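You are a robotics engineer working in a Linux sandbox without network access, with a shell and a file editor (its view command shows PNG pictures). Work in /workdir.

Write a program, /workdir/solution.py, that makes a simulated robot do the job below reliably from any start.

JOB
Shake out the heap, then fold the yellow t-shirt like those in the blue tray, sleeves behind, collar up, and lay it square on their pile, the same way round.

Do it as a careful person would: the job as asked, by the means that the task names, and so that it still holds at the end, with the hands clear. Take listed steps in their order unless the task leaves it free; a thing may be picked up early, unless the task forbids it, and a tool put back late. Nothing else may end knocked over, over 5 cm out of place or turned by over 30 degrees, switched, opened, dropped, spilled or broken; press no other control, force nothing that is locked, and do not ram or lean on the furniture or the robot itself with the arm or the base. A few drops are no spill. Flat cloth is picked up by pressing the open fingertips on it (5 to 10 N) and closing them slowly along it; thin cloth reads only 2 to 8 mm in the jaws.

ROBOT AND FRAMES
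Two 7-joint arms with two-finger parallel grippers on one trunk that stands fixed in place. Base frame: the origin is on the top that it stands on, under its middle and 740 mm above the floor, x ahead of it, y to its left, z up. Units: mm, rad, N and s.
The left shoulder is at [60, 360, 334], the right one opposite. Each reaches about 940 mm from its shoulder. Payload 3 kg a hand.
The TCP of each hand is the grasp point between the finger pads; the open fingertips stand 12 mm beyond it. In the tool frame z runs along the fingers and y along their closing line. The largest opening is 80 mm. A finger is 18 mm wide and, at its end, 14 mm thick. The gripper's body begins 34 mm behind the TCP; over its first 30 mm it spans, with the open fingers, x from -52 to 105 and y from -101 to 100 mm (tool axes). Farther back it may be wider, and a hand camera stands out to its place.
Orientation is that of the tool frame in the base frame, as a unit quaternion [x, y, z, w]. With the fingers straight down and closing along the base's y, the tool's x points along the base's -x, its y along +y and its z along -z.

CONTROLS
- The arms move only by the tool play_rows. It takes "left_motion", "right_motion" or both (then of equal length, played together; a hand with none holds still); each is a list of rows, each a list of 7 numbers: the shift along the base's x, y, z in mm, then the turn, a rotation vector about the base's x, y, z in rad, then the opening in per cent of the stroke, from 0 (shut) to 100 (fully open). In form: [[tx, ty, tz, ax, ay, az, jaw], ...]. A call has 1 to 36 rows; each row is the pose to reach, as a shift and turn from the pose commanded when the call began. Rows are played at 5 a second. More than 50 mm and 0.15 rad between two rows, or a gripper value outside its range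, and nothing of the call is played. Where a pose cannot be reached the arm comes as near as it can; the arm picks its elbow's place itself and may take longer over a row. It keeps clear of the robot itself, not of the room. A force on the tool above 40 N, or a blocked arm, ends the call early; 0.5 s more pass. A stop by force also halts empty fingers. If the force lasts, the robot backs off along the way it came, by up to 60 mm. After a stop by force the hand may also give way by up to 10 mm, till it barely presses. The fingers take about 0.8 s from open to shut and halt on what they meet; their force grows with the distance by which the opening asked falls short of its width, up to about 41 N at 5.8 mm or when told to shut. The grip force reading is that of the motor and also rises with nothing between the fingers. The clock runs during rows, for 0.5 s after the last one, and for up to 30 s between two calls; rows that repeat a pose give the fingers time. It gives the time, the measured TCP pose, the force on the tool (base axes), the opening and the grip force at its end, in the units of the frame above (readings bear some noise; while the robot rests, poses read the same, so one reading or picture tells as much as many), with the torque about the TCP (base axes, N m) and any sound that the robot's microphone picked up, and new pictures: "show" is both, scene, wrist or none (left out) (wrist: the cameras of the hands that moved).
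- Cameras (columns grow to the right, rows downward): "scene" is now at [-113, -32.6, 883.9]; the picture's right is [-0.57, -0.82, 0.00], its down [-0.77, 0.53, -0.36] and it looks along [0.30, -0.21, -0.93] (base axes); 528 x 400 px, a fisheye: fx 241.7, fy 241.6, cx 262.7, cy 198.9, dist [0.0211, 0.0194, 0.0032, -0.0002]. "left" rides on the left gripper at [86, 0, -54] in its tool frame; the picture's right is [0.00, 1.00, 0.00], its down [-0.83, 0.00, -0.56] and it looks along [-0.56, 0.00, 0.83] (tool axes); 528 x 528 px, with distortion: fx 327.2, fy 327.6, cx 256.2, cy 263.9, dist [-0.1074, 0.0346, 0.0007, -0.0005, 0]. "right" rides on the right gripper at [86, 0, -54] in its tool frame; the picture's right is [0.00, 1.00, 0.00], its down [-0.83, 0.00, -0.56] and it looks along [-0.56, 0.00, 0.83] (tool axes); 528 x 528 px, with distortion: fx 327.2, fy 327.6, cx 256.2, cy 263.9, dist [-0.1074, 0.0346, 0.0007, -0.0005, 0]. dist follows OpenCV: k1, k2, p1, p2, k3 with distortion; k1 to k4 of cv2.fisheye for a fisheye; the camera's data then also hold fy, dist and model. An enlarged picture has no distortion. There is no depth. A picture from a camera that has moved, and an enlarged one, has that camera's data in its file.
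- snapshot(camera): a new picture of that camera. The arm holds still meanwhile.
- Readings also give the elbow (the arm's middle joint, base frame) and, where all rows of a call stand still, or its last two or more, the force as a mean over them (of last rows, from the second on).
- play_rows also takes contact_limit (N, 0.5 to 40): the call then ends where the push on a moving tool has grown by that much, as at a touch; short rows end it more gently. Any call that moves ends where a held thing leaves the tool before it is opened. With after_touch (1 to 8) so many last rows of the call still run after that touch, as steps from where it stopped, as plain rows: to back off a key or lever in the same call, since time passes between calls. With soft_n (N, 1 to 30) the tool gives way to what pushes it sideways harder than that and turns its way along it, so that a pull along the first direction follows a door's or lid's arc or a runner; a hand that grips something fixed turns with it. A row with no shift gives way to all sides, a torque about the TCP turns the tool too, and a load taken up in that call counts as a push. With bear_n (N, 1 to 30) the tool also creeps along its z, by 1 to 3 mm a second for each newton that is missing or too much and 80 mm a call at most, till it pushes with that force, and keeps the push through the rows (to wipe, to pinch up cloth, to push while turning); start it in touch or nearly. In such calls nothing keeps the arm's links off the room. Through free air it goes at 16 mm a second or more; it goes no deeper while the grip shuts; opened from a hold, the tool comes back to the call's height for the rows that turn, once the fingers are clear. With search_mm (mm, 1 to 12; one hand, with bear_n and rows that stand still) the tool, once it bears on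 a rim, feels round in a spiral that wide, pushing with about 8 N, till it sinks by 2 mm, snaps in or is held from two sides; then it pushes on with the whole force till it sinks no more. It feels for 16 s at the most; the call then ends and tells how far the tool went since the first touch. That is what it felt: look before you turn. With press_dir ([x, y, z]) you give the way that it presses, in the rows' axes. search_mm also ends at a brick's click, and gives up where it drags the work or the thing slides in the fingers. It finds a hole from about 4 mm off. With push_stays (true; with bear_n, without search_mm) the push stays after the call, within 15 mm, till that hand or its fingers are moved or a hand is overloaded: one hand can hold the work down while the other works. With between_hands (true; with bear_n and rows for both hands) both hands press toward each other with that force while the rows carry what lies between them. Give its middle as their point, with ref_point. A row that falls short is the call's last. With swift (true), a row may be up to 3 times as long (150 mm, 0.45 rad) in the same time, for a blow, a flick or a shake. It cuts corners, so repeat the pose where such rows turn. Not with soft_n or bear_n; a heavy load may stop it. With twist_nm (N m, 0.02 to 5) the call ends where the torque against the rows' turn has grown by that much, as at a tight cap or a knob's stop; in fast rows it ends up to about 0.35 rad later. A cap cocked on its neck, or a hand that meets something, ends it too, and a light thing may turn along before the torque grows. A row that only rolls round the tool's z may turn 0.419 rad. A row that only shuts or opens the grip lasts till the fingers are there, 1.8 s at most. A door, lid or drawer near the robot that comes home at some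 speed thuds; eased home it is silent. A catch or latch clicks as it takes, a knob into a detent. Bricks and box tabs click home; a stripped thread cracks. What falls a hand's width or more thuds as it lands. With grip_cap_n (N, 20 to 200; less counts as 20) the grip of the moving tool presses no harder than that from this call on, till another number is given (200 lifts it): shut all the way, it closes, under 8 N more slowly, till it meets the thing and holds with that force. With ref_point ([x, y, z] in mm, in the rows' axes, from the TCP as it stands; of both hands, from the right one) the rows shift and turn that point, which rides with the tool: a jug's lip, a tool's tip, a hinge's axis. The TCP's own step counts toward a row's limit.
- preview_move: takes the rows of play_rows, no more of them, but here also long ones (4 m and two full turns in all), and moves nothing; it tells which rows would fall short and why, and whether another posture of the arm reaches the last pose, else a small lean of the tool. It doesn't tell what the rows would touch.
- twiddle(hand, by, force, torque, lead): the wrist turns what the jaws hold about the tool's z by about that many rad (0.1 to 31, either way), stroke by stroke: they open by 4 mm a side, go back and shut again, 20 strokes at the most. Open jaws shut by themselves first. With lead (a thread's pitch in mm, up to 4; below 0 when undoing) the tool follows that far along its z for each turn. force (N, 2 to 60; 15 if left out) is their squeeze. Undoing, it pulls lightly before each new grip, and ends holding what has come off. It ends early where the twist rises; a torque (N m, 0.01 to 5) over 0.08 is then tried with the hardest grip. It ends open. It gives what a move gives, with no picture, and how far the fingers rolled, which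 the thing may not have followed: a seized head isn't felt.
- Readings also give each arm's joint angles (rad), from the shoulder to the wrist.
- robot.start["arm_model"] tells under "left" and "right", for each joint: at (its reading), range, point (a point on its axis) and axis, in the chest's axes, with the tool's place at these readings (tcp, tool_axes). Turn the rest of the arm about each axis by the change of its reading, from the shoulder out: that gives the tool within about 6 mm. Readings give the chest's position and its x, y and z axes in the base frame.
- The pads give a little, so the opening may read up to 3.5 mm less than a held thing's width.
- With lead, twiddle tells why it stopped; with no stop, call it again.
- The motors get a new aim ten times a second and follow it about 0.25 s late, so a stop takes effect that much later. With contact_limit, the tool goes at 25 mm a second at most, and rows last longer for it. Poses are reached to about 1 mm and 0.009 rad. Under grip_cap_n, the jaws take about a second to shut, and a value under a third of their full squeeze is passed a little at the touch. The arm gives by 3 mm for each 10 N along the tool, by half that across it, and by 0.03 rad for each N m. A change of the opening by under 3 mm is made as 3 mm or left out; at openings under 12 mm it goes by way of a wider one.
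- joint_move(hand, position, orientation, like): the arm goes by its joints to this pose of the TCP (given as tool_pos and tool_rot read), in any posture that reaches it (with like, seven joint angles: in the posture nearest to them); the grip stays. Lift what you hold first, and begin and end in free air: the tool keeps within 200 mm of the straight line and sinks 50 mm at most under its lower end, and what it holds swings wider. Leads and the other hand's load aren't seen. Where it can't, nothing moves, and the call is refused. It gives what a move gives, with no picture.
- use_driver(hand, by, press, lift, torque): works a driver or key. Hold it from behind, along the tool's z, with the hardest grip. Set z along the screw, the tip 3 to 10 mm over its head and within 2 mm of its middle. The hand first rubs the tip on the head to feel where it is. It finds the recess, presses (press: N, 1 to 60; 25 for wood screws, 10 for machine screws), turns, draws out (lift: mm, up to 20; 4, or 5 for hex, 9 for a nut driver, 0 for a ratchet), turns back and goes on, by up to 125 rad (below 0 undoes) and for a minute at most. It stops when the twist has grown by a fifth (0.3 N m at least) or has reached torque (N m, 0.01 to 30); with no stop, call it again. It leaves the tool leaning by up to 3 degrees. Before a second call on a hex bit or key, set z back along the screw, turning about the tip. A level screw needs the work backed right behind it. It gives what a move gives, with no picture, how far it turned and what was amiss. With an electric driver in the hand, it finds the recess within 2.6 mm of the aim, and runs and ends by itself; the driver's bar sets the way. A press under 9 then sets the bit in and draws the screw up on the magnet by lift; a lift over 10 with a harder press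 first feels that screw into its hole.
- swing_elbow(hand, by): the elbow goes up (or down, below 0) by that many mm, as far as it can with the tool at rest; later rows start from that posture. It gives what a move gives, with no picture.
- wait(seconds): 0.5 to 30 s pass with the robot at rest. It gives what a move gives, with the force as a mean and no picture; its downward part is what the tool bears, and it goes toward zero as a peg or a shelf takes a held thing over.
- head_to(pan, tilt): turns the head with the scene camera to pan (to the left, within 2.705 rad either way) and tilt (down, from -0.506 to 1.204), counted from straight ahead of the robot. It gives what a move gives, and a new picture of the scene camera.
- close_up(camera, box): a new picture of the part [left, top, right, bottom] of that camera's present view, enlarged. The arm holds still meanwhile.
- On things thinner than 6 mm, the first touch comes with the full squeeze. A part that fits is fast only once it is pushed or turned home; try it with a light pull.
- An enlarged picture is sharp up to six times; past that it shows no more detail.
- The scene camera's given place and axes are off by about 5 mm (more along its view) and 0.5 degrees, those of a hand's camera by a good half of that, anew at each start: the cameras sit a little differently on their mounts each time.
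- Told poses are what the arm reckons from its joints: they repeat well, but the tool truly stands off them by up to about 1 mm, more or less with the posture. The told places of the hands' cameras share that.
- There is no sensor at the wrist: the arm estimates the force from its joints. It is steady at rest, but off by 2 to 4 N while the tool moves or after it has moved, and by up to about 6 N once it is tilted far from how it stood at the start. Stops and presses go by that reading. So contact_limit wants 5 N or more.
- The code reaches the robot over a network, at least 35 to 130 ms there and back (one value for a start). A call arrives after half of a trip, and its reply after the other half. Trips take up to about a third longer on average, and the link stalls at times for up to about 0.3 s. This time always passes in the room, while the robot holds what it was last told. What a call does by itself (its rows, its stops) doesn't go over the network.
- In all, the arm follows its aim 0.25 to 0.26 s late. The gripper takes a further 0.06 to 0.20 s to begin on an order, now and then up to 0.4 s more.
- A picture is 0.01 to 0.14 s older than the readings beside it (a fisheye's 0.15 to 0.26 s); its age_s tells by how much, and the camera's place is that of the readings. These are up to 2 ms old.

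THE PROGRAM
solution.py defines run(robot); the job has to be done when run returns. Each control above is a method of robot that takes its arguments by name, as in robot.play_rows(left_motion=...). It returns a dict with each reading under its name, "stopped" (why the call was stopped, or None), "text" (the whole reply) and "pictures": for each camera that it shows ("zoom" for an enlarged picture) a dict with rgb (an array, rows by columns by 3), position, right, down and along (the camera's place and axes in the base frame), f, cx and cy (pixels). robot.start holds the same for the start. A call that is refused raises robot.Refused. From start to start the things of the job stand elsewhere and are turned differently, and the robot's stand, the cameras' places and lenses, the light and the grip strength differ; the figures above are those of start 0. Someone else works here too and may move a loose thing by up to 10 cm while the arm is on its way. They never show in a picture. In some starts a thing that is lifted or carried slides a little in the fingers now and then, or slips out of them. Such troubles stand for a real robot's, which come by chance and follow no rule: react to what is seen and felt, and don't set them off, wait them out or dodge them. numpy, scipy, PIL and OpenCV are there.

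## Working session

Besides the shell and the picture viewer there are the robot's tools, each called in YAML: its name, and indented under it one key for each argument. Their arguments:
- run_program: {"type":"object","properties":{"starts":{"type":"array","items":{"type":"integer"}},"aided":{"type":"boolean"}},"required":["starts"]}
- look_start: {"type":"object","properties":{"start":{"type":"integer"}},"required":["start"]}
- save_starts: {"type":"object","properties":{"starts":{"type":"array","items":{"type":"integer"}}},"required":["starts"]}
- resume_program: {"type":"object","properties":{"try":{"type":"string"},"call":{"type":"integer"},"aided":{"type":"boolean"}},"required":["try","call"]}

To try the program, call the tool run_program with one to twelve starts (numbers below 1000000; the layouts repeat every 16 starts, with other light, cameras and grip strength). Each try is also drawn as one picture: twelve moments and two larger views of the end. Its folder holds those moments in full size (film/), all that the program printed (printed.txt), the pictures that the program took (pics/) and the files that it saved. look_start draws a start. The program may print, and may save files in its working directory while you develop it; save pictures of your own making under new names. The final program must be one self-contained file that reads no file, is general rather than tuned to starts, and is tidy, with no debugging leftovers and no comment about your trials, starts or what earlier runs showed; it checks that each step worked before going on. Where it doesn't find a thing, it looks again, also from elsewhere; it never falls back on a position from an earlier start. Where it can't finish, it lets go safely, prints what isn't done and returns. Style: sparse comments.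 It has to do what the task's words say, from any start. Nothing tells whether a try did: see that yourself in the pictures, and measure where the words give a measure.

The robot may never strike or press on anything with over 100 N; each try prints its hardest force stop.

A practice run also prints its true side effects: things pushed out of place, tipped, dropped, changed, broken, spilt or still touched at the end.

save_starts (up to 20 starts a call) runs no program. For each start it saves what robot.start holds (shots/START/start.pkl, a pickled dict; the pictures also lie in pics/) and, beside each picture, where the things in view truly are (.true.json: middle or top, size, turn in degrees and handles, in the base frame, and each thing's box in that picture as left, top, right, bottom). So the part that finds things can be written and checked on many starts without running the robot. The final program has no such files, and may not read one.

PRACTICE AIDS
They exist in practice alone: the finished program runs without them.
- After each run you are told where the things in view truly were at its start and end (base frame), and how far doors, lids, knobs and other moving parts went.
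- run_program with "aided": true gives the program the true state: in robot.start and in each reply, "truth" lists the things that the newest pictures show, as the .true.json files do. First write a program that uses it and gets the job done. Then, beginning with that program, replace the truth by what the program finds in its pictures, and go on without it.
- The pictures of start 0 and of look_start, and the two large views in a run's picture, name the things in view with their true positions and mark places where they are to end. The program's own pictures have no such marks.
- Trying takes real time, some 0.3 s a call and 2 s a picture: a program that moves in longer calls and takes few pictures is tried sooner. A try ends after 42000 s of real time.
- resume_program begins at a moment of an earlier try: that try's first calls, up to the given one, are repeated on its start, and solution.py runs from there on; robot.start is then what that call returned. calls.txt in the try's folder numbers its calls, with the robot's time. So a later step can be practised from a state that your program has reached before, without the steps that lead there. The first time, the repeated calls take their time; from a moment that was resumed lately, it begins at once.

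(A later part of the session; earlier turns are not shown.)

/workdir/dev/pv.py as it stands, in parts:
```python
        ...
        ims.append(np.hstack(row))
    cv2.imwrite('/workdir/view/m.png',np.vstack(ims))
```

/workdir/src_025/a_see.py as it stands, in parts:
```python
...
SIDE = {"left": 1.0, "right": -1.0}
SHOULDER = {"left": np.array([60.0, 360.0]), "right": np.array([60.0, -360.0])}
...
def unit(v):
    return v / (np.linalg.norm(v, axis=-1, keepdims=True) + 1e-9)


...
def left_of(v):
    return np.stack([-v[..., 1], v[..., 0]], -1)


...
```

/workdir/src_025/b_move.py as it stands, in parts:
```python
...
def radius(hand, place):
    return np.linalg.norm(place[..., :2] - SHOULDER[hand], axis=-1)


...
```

```bash
cd /workdir; python3 dev/pv2.py | tr -d ','
```

```text
== 140 24
body far 38 r[424 470 651 761 803] rcam[359 416 608 720 792] post[113 134 332 443 484] campost[27 55 276 380 451] ca[-100 -99 -61 -5 1] rO[175 190 203 255 313] camO[108 115 178 308 361] past[64 74 120 135 137]
body near 64 r[173 184 207 337 369] rcam[108 115 145 266 310] post[77 100 267 406 447] campost[52 113 308 448 487] ca[-100 -99 -81 -22 1] rO[364 387 588 727 769] camO[413 458 652 791 820] past[77 100 267 361 361]
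joint 3 r[200 201 210 215 216] rcam[172 173 176 229 240] post[163 165 172 193 198] campost[158 163 189 191 192] ca[-62 -61 -55 7 20] rO[517 518 521 527 528] camO[511 517 549 552 553] past[163 165 172 193 198]
other 26 r[391 502 738 806 823] rcam[411 447 697 852 854] post[172 460 561 662 754] campost[95 362 521 736 841] ca[-82 -80 -58 87 94] rO[254 390 603 668 870] camO[269 444 546 762 928] past[93 205 297 327 361]
stretch in 79 r[834 843 856 866 868] ca[-100 -99 -79 -42 -34]
stretch out 32 r[767 771 788 800 803] ca[56 60 69 81 86]
stretch side 62 r[800 801 821 838 841] ca[-27 -23 11 44 49]
== 140 110
body far 19 r[450 521 578 746 856] rcam[401 476 556 659 824] post[111 179 247 426 534] campost[40 123 195 329 486] ca[-99 -98 -52 -2 13] rO[164 174 196 267 293] camO[110 116 191 252 325] past[57 68 104 127 130]
body near 33 r[176 213 291 359 386] rcam[166 174 203 339 395] post[30 47 228 399 490] campost[23 46 192 397 450] ca[-99 -98 -73 -5 14] rO[340 363 518 682 775] camO[333 388 549 710 767] past[30 47 228 348 361]
joint 30 r[185 196 264 280 281] rcam[152 157 180 185 188] post[167 250 327 427 440] campost[208 251 350 410 427] ca[-100 -99 -86 -61 -55] rO[471 568 616 715 733] camO[557 580 676 733 752] past[167 250 314 358 361]
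other 42 r[143 155 665 776 800] rcam[159 169 612 857 865] post[201 304 527 628 745] campost[162 318 461 717 845] ca[-95 -82 -27 89 98] rO[190 241 588 804 851] camO[137 194 553 885 926] past[73 143 283 354 361]
stretch in 67 r[916 917 924 931 933] ca[-100 -98 -73 -40 -32]
stretch out 29 r[766 775 792 822 860] ca[54 60 73 88 95]
stretch side 53 r[896 900 918 929 932] ca[-29 -26 8 40 45]
== 140 190
body far 5 r[430 431 441 498 509] rcam[379 381 401 481 488] post[86 88 96 150 158] campost[36 36 51 122 130] ca[-59 -59 -49 -25 -21] rO[213 225 281 290 291] camO[249 254 331 349 351] past[45 46 49 56 59]
body near 30 r[131 140 194 353 393] rcam[140 146 172 335 362] post[33 53 287 398 431] campost[37 82 322 456 526] ca[-97 -81 -55 29 36] rO[329 370 606 697 769] camO[369 413 655 786 868] past[6 53 287 355 361]
joint 27 r[183 238 284 295 373] rcam[154 165 188 195 337] post[108 154 302 408 427] campost[159 192 290 363 429] ca[-100 -100 -96 -81 2] rO[357 458 594 700 725] camO[393 539 616 681 761] past[81 154 298 355 360]
other 67 r[277 526 647 767 818] rcam[360 447 591 843 858] post[224 303 445 628 712] campost[154 228 367 695 812] ca[-99 -92 -60 86 92] rO[149 162 528 669 776] camO[86 111 443 718 868] past[85 101 272 320 342]
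stretch in 74 r[928 928 934 941 943] ca[-100 -99 -71 -46 -32]
stretch out 29 r[769 774 797 838 853] ca[53 56 68 89 95]
stretch side 40 r[892 905 929 939 941] ca[-29 -19 15 42 49]
== 300 24
body far 35 r[483 527 606 718 774] rcam[482 498 578 668 759] post[126 181 279 402 457] campost[131 149 241 325 420] ca[-100 -100 -32 3 11] rO[158 168 193 213 264] camO[103 106 179 240 271] past[18 55 104 128 134]
body near 26 r[169 172 186 349 384] rcam[72 74 194 317 380] post[47 56 230 397 436] campost[28 70 262 472 510] ca[-100 -100 -42 -8 14] rO[339 372 566 721 763] camO[350 412 615 800 848] past[46 55 230 361 361]
joint 15 r[150 153 163 192 676] rcam[86 101 133 228 760] post[170 197 316 435 687] campost[168 204 294 491 773] ca[-85 -78 -64 16 79] rO[530 552 647 766 794] camO[517 565 648 838 876] past[170 197 316 361 361]
other 24 r[513 556 714 858 861] rcam[438 488 675 949 955] post[366 441 509 740 761] campost[319 344 446 839 860] ca[-87 -82 -36 89 95] rO[203 283 539 732 768] camO[112 197 476 819 856] past[124 157 277 319 321]
stretch in 45 r[834 840 855 864 866] ca[-100 -98 -79 -42 -31]
stretch out 38 r[849 852 860 869 871] ca[53 56 77 90 95]
stretch side 39 r[819 822 828 841 848] ca[-28 -26 1 41 46]
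```

```bash
cd /workdir; grep -a '^\[13[7-9] \|^\[14[0-6] ' runs/025_start68/log.txt | cut -c1-250
```

```text
[137 215s] parcel [191. 216.] 0.92 [ -5. -29.] at [349. 110.] 120 2736
[137 215s] draw 21 parcel cent=[351,98,13] corn=[[320,-28,19],[478,71,14],[363,227,5],[226,146,1]] own_=[[281,171,12],[363,196,9],[313,89,9],[382,129,12]] neck=[296,195,6] top_=36
[137 215s] plans [(11280, (400, 125, -150), (450, -150, 118)), (20673, (350, 100, -75), (450, -150, 28))]
[138 215s] pick 0 of 1
[139 221s]   mv 3547 l [460, 68, 26] F[1, -1, 1] g49.6 q[-0.2, 0.8, 0.8, 2.1, -0.7, 1.0, -1.6] e(-196,0) r [327, -4, 26] F[-1, 0, 3] g49.7 q[0.9, 0.4, 0.1, 2.4, 1.8, 0.1, -1.4] e(-204,-170)
[140 224s]   mv 3632 l [454, 80, 20] F[1, -1, 5] g16.9 q[-0.2, 0.8, 0.8, 2.1, -0.7, 1.0, -1.6] e(-190,6) r [319, 8, 20] F[1, 0, 4] g16.5 q[0.9, 0.5, 0.1, 2.4, 1.9, 0.1, -1.4] e(-211,-180)
[141 225s]   mv 3704 l [453, 81, 25] F[0, 1, 1] g7.6 q[-0.2, 0.8, 0.8, 2.1, -0.7, 1.0, -1.6] e(-190,4) r [319, 8, 27] F[0, 3, 0] g8.3 q[0.9, 0.4, 0.1, 2.4, 1.8, 0.1, -1.3] e(-205,-175)
[141 225s] gaps [7.6, 8.3]
[142 228s]   mv 3821 l [402, 165, 191] F[1, 0, 0] g7.3 q[-1.4, 0.6, 1.8, 2.6, -0.5, 0.9, -1.8] e(25,137) r [273, 95, 191] F[-1, 0, -1] g8.0 q[2.5, 0.2, -1.3, 2.5, 0.1, 0.5, 0.6] e(-67,-105)
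[143 232s]   mv 4017 l [259, 128, 261] F[-1, 0, 2] g7.0 q[-1.9, 0.9, 2.6, 3.0, -0.4, 0.8, 0.0] e(167,205) r [328, -2, 260] F[-1, 1, 1] g7.7 q[2.7, 0.7, -1.9, 2.5, 1.0, 1.1, -1.9] e(-8,-147)
[144 232s] peek 22 carry cent=[292,56,179] corn=[[294,-42,105],[347,-6,229],[269,141,151],[219,98,83]] own_=[[305,41,73],[252,107,88],[312,35,161],[274,93,156]] neck=[279,39,71] top_=278 [(412, -430, 14, -48)]
[145 234s]   TEXT play_rows None left hand out of reach, approached as far as the arm can: row 3 (row 3: the arm would meet the robot's body; short by 9.0 mm and 0.0 rad)
[145 234s]   mv 4054 l [282, 142, 184] F[0, 1, 3] g7.0 q[-1.7, 0.8, 2.1, 3.0, -1.0, 0.6, 0.3] e(108,202) r [355, 15, 177] F[0, -1, 3] g7.7 q[2.4, 0.6, -1.5, 2.4, 1.1, 0.9, -2.0] e(-79,-185)
[146 234s]   TEXT play_rows None left hand out of reach, approached as far as the arm can: row 1 (row 1: the arm would meet the robot's body; short by 32.0 mm and 0.017 rad)
[146 234s]   mv 4078 l [281, 142, 185] F[0, 1, 2] g7.0 q[-1.7, 0.8, 2.1, 3.0, -1.0, 0.6, 0.3] e(108,201) r [371, 24, 162] F[-2, -1, 2] g7.7 q[2.2, 0.6, -1.4, 2.4, 1.1, 0.9, -2.0] e(-101,-200)
[146 234s] SETBACK a pose was out of reach
```

```bash
cd /workdir; for p in "67 13[6-9]\|14[0-4]" "75 14[2-9]\|15[0-3]" "66 24[3-9]\|25[01]"; do set -- $p; echo == $1; grep -a "^\[\($2\) " runs/025_start$1/log.txt | sed 's/F\[[^]]*\]//g; s/hand out of reach, approached as far as the arm can//' | cut -c1-200; done
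```

```text
== 67
[136 198s]   mv 4128 r [237, 108, 22]  g41.9 q[0.7, 0.6, 0.4, 2.3, -1.4, 0.3, 1.5] e(-233,-175)
[137 200s]   mv 4200 r [250, 98, 16]  g12.5 q[0.7, 0.6, 0.3, 2.3, -1.4, 0.3, 1.5] e(-235,-174)
[138 202s]   mv 4232 r [250, 98, 21]  g5.3 q[0.7, 0.6, 0.4, 2.3, -1.4, 0.3, 1.4] e(-233,-171)
[138 202s] gaps [2.6, 5.3]
[139 205s]   mv 4326 l [632, -40, 31]  g2.6 q[2.9, -1.5, -1.9, 1.4, -1.2, 1.2, -1.2] e(-221,13) r [553, -151, 32]  g3.3 q[-0.2, 0.6, 0.4, 2.3, -0.8, 0.1, 0.0] e(-166,9)
[140 206s]   TEXT play_rows None left : row 3 (row 3: joint 1, 2 at its end (1 is at the shoulder); short by 5.0 mm and 0.0 rad)
[140 206s]   mv 4350 l [641, -47, 33]  g39.6 q[2.9, -1.7, -1.6, 1.4, -1.5, 1.4, -1.2] e(-221,8) r [566, -160, 32]  g40.3 q[-0.2, 0.6, 0.5, 2.3, -0.7, 0.1, -0.0] e(-161,20)
[141 207s]   TEXT play_rows None left : row 1 (row 1: joint 1, 2 at its end (1 is at the shoulder); short by 14.0 mm and 0.0 rad)
[141 207s]   mv 4365 l [640, -48, 33]  g39.6 q[2.9, -1.7, -1.7, 1.4, -1.5, 1.4, -1.2] e(-221,8) r [572, -166, 32]  g40.3 q[-0.2, 0.6, 0.5, 2.3, -0.7, 0.2, -0.0] e(-160,22)
[142 208s]   TEXT play_rows None left : row 1 (row 1: joint 1, 2 at its end (1 is at the shoulder); short by 25.0 mm and 0.0 rad)
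[142 208s]   mv 4387 l [642, -48, 36]  g39.6 q[2.9, -1.7, -1.6, 1.4, -1.5, 1.4, -1.2] e(-221,8) r [573, -167, 57]  g40.3 q[-0.3, 0.6, 0.5, 2.3, -0.7, 0.2, -0.1] e(-144,30)
[143 209s]   TEXT play_rows None left : row 1 (row 1: joint 1, 2 at its end (1 is at the shoulder); short by 12.0 mm and 0.0 rad)
[143 209s]   mv 4401 l [643, -49, 58]  g39.6 q[2.9, -1.7, -1.6, 1.4, -1.5, 1.4, -1.2] e(-222,9) r [573, -166, 80]  g40.3 q[-0.4, 0.5, 0.6, 2.3, -0.6, 0.2, -0.1] e(-130,36)
[144 210s]   TEXT play_rows None left : row 1 (row 1: joint 1, 2 at its end (1 is at the shoulder); short by 34.0 mm and 0.017 rad)
[144 210s]   mv 4413 l [644, -49, 69]  g39.6 q[2.9, -1.7, -1.6, 1.4, -1.5, 1.4, -1.2] e(-221,9) r [573, -167, 102]  g40.3 q[-0.4, 0.5, 0.7, 2.3, -0.6, 0.3, -0.2] e(-117,40)
[144 210s] SETBACK a pose was out of reach
== 75
[142 215s]   mv 4150 l [333, 215, 20]  g34.4 q[2.6, -0.5, -2.2, 2.9, 0.6, -0.2, -2.5] e(-115,32) r [226, 119, 19]  g32.6 q[0.8, 0.6, 0.4, 2.3, -1.3, 0.4, 1.5] e(-235,-185)
[143 217s]   TEXT play_rows stopped in row 7 (left hand): the force on the tool passed its limit at 40 N (the readings are from after the stop); the commanded pose is now the measured one 
[143 217s]   mv 4200 l [337, 212, 17]  g13.9 q[2.7, -0.5, -2.3, 2.9, 0.6, -0.2, -2.5] e(-118,31) r [231, 116, 17]  g13.9 q[0.8, 0.6, 0.4, 2.3, -1.3, 0.4, 1.5] e(-236,-185)
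[144 218s]   mv 4226 l [337, 212, 24]  g2.2 q[2.6, -0.4, -2.2, 2.9, 0.6, -0.1, -2.5] e(-111,31) r [231, 116, 24]  g0.0 q[0.7, 0.6, 0.4, 2.3, -1.3, 0.4, 1.4] e(-232,-180)
[144 218s] gaps [2.2, 0.0]
[144 218s] MISSED ['right']
[145 219s]   mv 4239 r [231, 115, 48]  g0.0 q[0.7, 0.5, 0.4, 2.3, -1.2, 0.4, 1.4] e(-214,-165)
[146 220s]   mv 4263 r [235, 113, 21]  g41.9 q[0.7, 0.6, 0.4, 2.3, -1.3, 0.3, 1.5] e(-234,-180)
[147 223s]   mv 4312 r [246, 103, 17]  g13.5 q[0.7, 0.6, 0.3, 2.3, -1.4, 0.3, 1.4] e(-236,-175)
[148 224s]   mv 4335 r [247, 102, 23]  g4.7 q[0.7, 0.5, 0.3, 2.3, -1.4, 0.3, 1.4] e(-231,-173)
[148 224s] gaps [2.2, 4.7]
[149 228s]   mv 4416 l [645, -44, 32]  g2.2 q[2.9, -1.7, -1.7, 1.4, -1.5, 1.4, -1.2] e(-222,7) r [566, -154, 32]  g4.7 q[-0.2, 0.6, 0.4, 2.3, -0.7, 0.1, -0.0] e(-165,15)
[150 230s]   TEXT play_rows None left : row 2 (row 2: joint 1, 2 at its end (1 is at the shoulder); short by 9.0 mm and 0.0 rad)
[150 230s]   mv 4450 l [645, -44, 31]  g40.1 q[2.9, -1.7, -1.7, 1.4, -1.5, 1.4, -1.2] e(-222,7) r [574, -159, 32]  g39.6 q[-0.2, 0.6, 0.4, 2.3, -0.7, 0.2, -0.1] e(-164,17)
[151 230s]   TEXT play_rows None left : row 1 (row 1: joint 1, 2 at its end (1 is at the shoulder); short by 17.0 mm and 0.0 rad)
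[151 230s]   mv 4464 l [645, -44, 31]  g40.1 q[2.9, -1.7, -1.7, 1.4, -1.5, 1.4, -1.2] e(-221,9) r [580, -165, 33]  g39.6 q[-0.2, 0.6, 0.5, 2.2, -0.7, 0.2, -0.1] e(-162,21)
[152 231s]   TEXT play_rows None left : row 1 (row 1: joint 1, 2 at its end (1 is at the shoulder); short by 25.0 mm and 0.0 rad)
[152 231s]   mv 4475 l [645, -44, 31]  g40.1 q[2.9, -1.7, -1.7, 1.4, -1.5, 1.4, -1.2] e(-221,9) r [586, -171, 31]  g39.6 q[-0.3, 0.7, 0.5, 2.2, -0.7, 0.2, -0.1] e(-158,28)
[153 232s]   TEXT play_rows None left : row 1 (row 1: joint 1, 2 at its end (1 is at the shoulder); short by 35.0 mm and 0.0 rad)
[153 232s]   mv 4486 l [646, -44, 32]  g40.1 q[2.9, -1.7, -1.7, 1.4, -1.5, 1.4, -1.2] e(-222,7) r [586, -170, 58]  g39.6 q[-0.3, 0.6, 0.5, 2.3, -0.7, 0.2, -0.1] e(-145,33)
[153 232s] SETBACK a pose was out of reach
== 66
[243 368s] pick 0 of 8
[244 372s]   mv 6126 l [440, 249, 20]  g36.7 q[-0.4, 0.5, 0.7, 2.7, 0.7, -0.0, -1.4] e(-121,31) r [526, 140, 20]  g36.9 q[0.6, 0.9, 0.2, 1.5, 0.1, 0.9, -1.6] e(-299,-180)
[245 374s]   mv 6162 l [430, 242, 16]  g12.7 q[-0.4, 0.5, 0.7, 2.7, 0.7, -0.1, -1.4] e(-123,33) r [518, 130, 17]  g10.6 q[0.6, 0.9, 0.2, 1.6, 0.1, 0.8, -1.6] e(-295,-176)
[246 375s]   mv 6180 l [430, 241, 21]  g1.3 q[-0.4, 0.5, 0.7, 2.7, 0.7, -0.1, -1.4] e(-121,29) r [516, 130, 20]  g3.4 q[0.6, 0.9, 0.2, 1.6, 0.1, 0.8, -1.6] e(-293,-175)
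[246 375s] gaps [1.3, 3.4]
[247 380s]   mv 6253 l [183, 32, 32]  g0.0 q[-1.3, -0.4, 2.6, 2.9, -0.2, -0.3, 0.6] e(-131,-187) r [273, -67, 32]  g3.4 q[0.4, 0.3, 0.5, 2.7, 0.6, 0.2, -2.0] e(-166,-102)
[247 380s] SETBACK the left hand has no cloth
[248 380s] peek 40 setback cent=[322,28,16] corn=[[439,18,19],[330,153,25],[182,12,15],[307,-113,13]] own_=[[267,-64,5],[220,-24,16],[338,43,7],[323,10,17]] neck=[313,-14,37] top_=73 [(734, 457, 14, 4
[249 381s]   mv 6277 l [184, 33, 36]  g50.4 q[-1.3, -0.4, 2.6, 2.9, -0.2, -0.3, 0.6] e(-125,-184)
[250 383s]   mv 6298 r [273, -68, 37]  g50.4 q[0.4, 0.3, 0.5, 2.7, 0.6, 0.2, -2.0] e(-162,-100)
[251 385s]   TEXT play_rows None left : row 2 (row 2: the arm would meet the other arm; short by 50.0 mm and 0.0 rad)
[251 385s]   mv 6332 l [183, 33, 151]  g50.4 q[0.4, -0.4, 1.1, 3.0, 0.8, 0.3, -0.1] e(55,-34)
```

```bash
cd /workdir; cat > dev/pv3.py <<'EOF'
from ld import *
from pv import load as pl
R=pl(); pc=lambda v:np.percentile(v,[2,10,30,50,70,90,98]).round().astype(int).tolist() if len(v) else None
def aside(L,Rr):
    o=[]
    for h,own,oth in (('left',L,Rr),('right',Rr,L)):
        arm=S.unit(own-S.SHOULDER[h]); a=-S.SIDE[h]*np.sum((oth-own)*S.left_of(arm),-1)
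        o.append(np.where(np.sum((oth-own)*arm,-1)>0,999,a))
    return np.min(o,0)
for ap,z in ((140,24),(140,110),(140,190),(300,24)):
    bad=[];ok=[];near=[]
    for r in R:
        if (r['apart'],r['z'])!=(ap,z): continue
        a=aside(r['L'][:,:2],r['R'][:,:2]); k=r['first']-1
        rmin=np.minimum(*[np.minimum(S.radius(h,r['L']),S.radius(h,r['R'])) for h in S.HANDS])
        if 'other' in r['why']: (bad if rmin[k]>300 else near).append(a[k] if rmin[k]>300 else rmin[k])
        if k>0: ok.append(a[:k].min())
    ok=np.array(ok)
    print(ap,z,'fail aside',len(bad),pc(bad),'near',len(near),pc(near)); print('   survive',[(t,int((ok<t).sum()),int((np.array(bad)>=t).sum())) for t in (0,20,40,50,60,70,80,90,100,120,140,160)])
EOF
python3 dev/pv3.py
```

```text
140 24 fail aside 22 [26, 40, 55, 66, 73, 136, 637] near 4 [193, 197, 207, 209, 219, 272, 294]
   survive [(0, 17, 22), (20, 27, 22), (40, 38, 19), (50, 50, 17), (60, 61, 14), (70, 73, 8), (80, 83, 5), (90, 100, 5), (100, 121, 4), (120, 159, 4), (140, 257, 1), (160, 259, 1)]
140 110 fail aside 23 [10, 21, 50, 62, 68, 83, 90] near 19 [142, 146, 160, 178, 196, 276, 294]
   survive [(0, 28, 23), (20, 37, 20), (40, 46, 17), (50, 53, 16), (60, 68, 14), (70, 84, 5), (80, 97, 3), (90, 118, 0), (100, 139, 0), (120, 168, 0), (140, 260, 0), (160, 260, 0)]
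140 190 fail aside 38 [24, 32, 44, 57, 73, 81, 88] near 29 [147, 151, 162, 167, 180, 256, 279]
   survive [(0, 21, 38), (20, 32, 37), (40, 47, 31), (50, 61, 24), (60, 71, 18), (70, 84, 14), (80, 101, 4), (90, 115, 0), (100, 134, 0), (120, 178, 0), (140, 267, 0), (160, 267, 0)]
300 24 fail aside 18 [8, 31, 60, 95, 122, 149, 161] near 6 [169, 169, 185, 201, 204, 212, 218]
   survive [(0, 13, 17), (20, 16, 17), (40, 23, 15), (50, 27, 14), (60, 35, 12), (70, 39, 12), (80, 39, 11), (90, 46, 10), (100, 52, 7), (120, 62, 6), (140, 79, 4), (160, 95, 1)]
```

```bash
cd /workdir; cat > dev/pv3.py <<'EOF'
from ld import *
from pv import load as pl
R=pl()
def aside(L,Rr):
    o=[];rs=[]
    for h,own,oth in (('left',L,Rr),('right',Rr,L)):
        arm=S.unit(own-S.SHOULDER[h]); a=-S.SIDE[h]*np.sum((oth-own)*S.left_of(arm),-1)
        o.append(np.where(np.sum((oth-own)*arm,-1)>0,999,a)); rs.append(S.radius(h,own))
    k=np.argmin(o,0); i=np.arange(len(k)); return np.array(o)[k,i],np.array(rs)[k,i]
ims=[]
for ap,z in ((140,24),(140,110),(140,190),(300,24)):
    im=np.full((400,400,3),255,np.uint8); px=lambda a,r:(int((r-300)/1.6),int(280-a*1.2))
    for r in range(300,950,100): cv2.line(im,px(-200,r),px(300,r),(220,220,220)); cv2.putText(im,str(r),px(-95,r),0,.4,(0,0,0))
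    for a in range(-100,250,50): cv2.line(im,px(a,300),px(a,950),(220,220,220)); cv2.putText(im,str(a),px(a,300),0,.4,(0,0,0))
    for pas in (0,1):
      for r in R:
        if (r['apart'],r['z'])!=(ap,z): continue
        a,rr=aside(r['L'][:,:2],r['R'][:,:2]); k=r['first']-1
        rmin=np.minimum(*[np.minimum(S.radius(h,r['L']),S.radius(h,r['R'])) for h in S.HANDS])
        if pas==0:
            for j in range(min(k,36)): cv2.circle(im,px(a[j],rr[j]),1,(120,200,120),-1)
        elif 'other' in r['why']: cv2.circle(im,px(a[k],rr[k]),3,(0,0,255) if rmin[k]>300 else (255,0,0),-1)
    ims.append(im)
cv2.imwrite('/workdir/view/m.png',np.hstack(ims))
EOF
python3 dev/pv3.py
```

```text
(no output)
```

View /workdir/view/m.png

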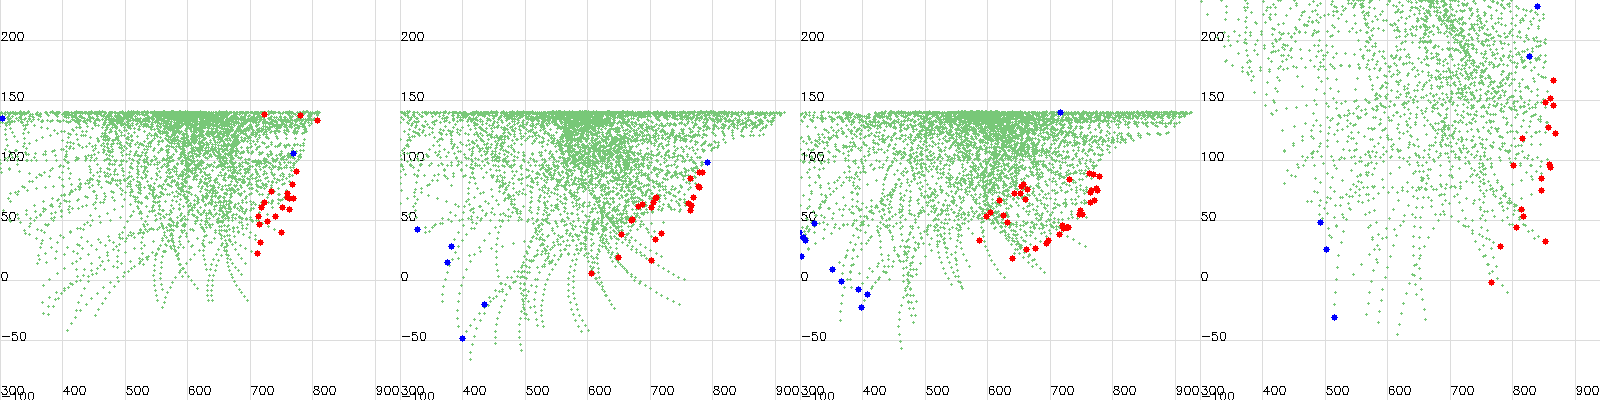

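```bash
cd /workdir; cat dev/ld.py; grep -a -H edges runs/025_*/log.txt | sed 's/runs.025_start//; s/.log.txt.*edges//'; cat dev/ed.py
```

```text
import sys,os,glob,pickle,re,cv2,numpy as np
os.chdir('/tmp'); sys.path.insert(0,'/workdir'); import solution as S
def load(f):
    p=pickle.load(open(f,'rb')); p['rgb']=cv2.imdecode(p['rgb'],1); return p
def sheet(ims,cols,out='/workdir/view/m.png'):
    H=max(i.shape[0] for i in ims); W=max(i.shape[1] for i in ims); rows=(len(ims)+cols-1)//cols; M=np.zeros((rows*H,cols*W,3),np.uint8)
    for k,i in enumerate(ims): M[k//cols*H:k//cols*H+i.shape[0],k%cols*W:k%cols*W+i.shape[1]]=i
    cv2.imwrite(out,M)
def bgr(v): return np.clip(v.rgb,0,255).astype(np.uint8)[:,:,::-1].copy()
def dot(im,v,q,col=(255,0,255),r=2): cv2.circle(im,tuple(((q-v.low)/v.res).astype(int).tolist()),r,col,-1)
TRAY={0:(550,160,47),1:(479,-511,-43),2:(747,453,47),3:(410,-444,-44),4:(406,-439,-46),5:(803,395,46),6:(820,360,47),7:(489,753,91),8:(420,-425,-41),9:(835,428,43),10:(509,543,93),11:(392,-452,-44),12:(354,-483,-43),13:(525,535,89),14:(421,648,93),15:(531,117,42)}
def blob_of(e):
    v=S.View.level(load(e['f']),e['c'],(400,400)); F=S.Frame(e['tray'][:2],e['tray'][2]+90)
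    off=np.linalg.norm(np.maximum(np.abs(F.local(v.grid()))-[100,120],0),axis=-1)>14
    return v.cloths(6000,off)[0]
def tile(b,e,pts=(),text='',H=224):
    c=(b.outline.min(0)+b.outline.max(0))/2; h=max(np.ptp(b.outline,axis=0).max()/2+25,170); v=S.View.level(b.view.picture,c,(h,h),3,2*h/H); im=bgr(v)[:H,:H].copy()
    for q,col in pts: dot(im,v,q,col,1)
    im=np.ascontiguousarray(np.rot90(im)[:,::-1]); cv2.putText(im,e['name'],(3,12),0,.42,(0,255,0),1); cv2.putText(im,text,(3,H-5),0,.45,(255,255,255),1); return im
65 [(44, 542), (-45, 603)]
66 [(-46, 402), (43, 766)]
67 [(45, 550), (-45, 515)]
68 [(45, 522), (-45, 508)]
69 [(-45, 518), (44, 757)]
70 [(-46, 522), (43, 756)]
71 [(0, 714), (89, 661)]
72 [(44, 542), (-45, 507)]
73 [(-45, 466), (44, 800)]
75 [(45, 534), (-45, 508)]
77 [(0, 730), (89, 443)]
78 [(0, 702), (90, 552)]
import os; os.chdir('/workdir')
A, B, C, D = 'src/a_see.py', 'src/b_move.py', 'src/c_job.py', 'src/d_dev.py'
def sub(path, old, new):
    s = open(path).read()
    assert s.count(old) == 1, (path, s.count(old), old[:70])
    open(path, 'w').write(s.replace(old, new))
def between(path, start, end, new):
    s = open(path).read()
    assert s.count(start) == 1, (path, s.count(start), start)
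    i = s.index(start); j = s.index(end, i) if end else len(s)
    open(path, 'w').write(s[:i] + new + s[j:])
```

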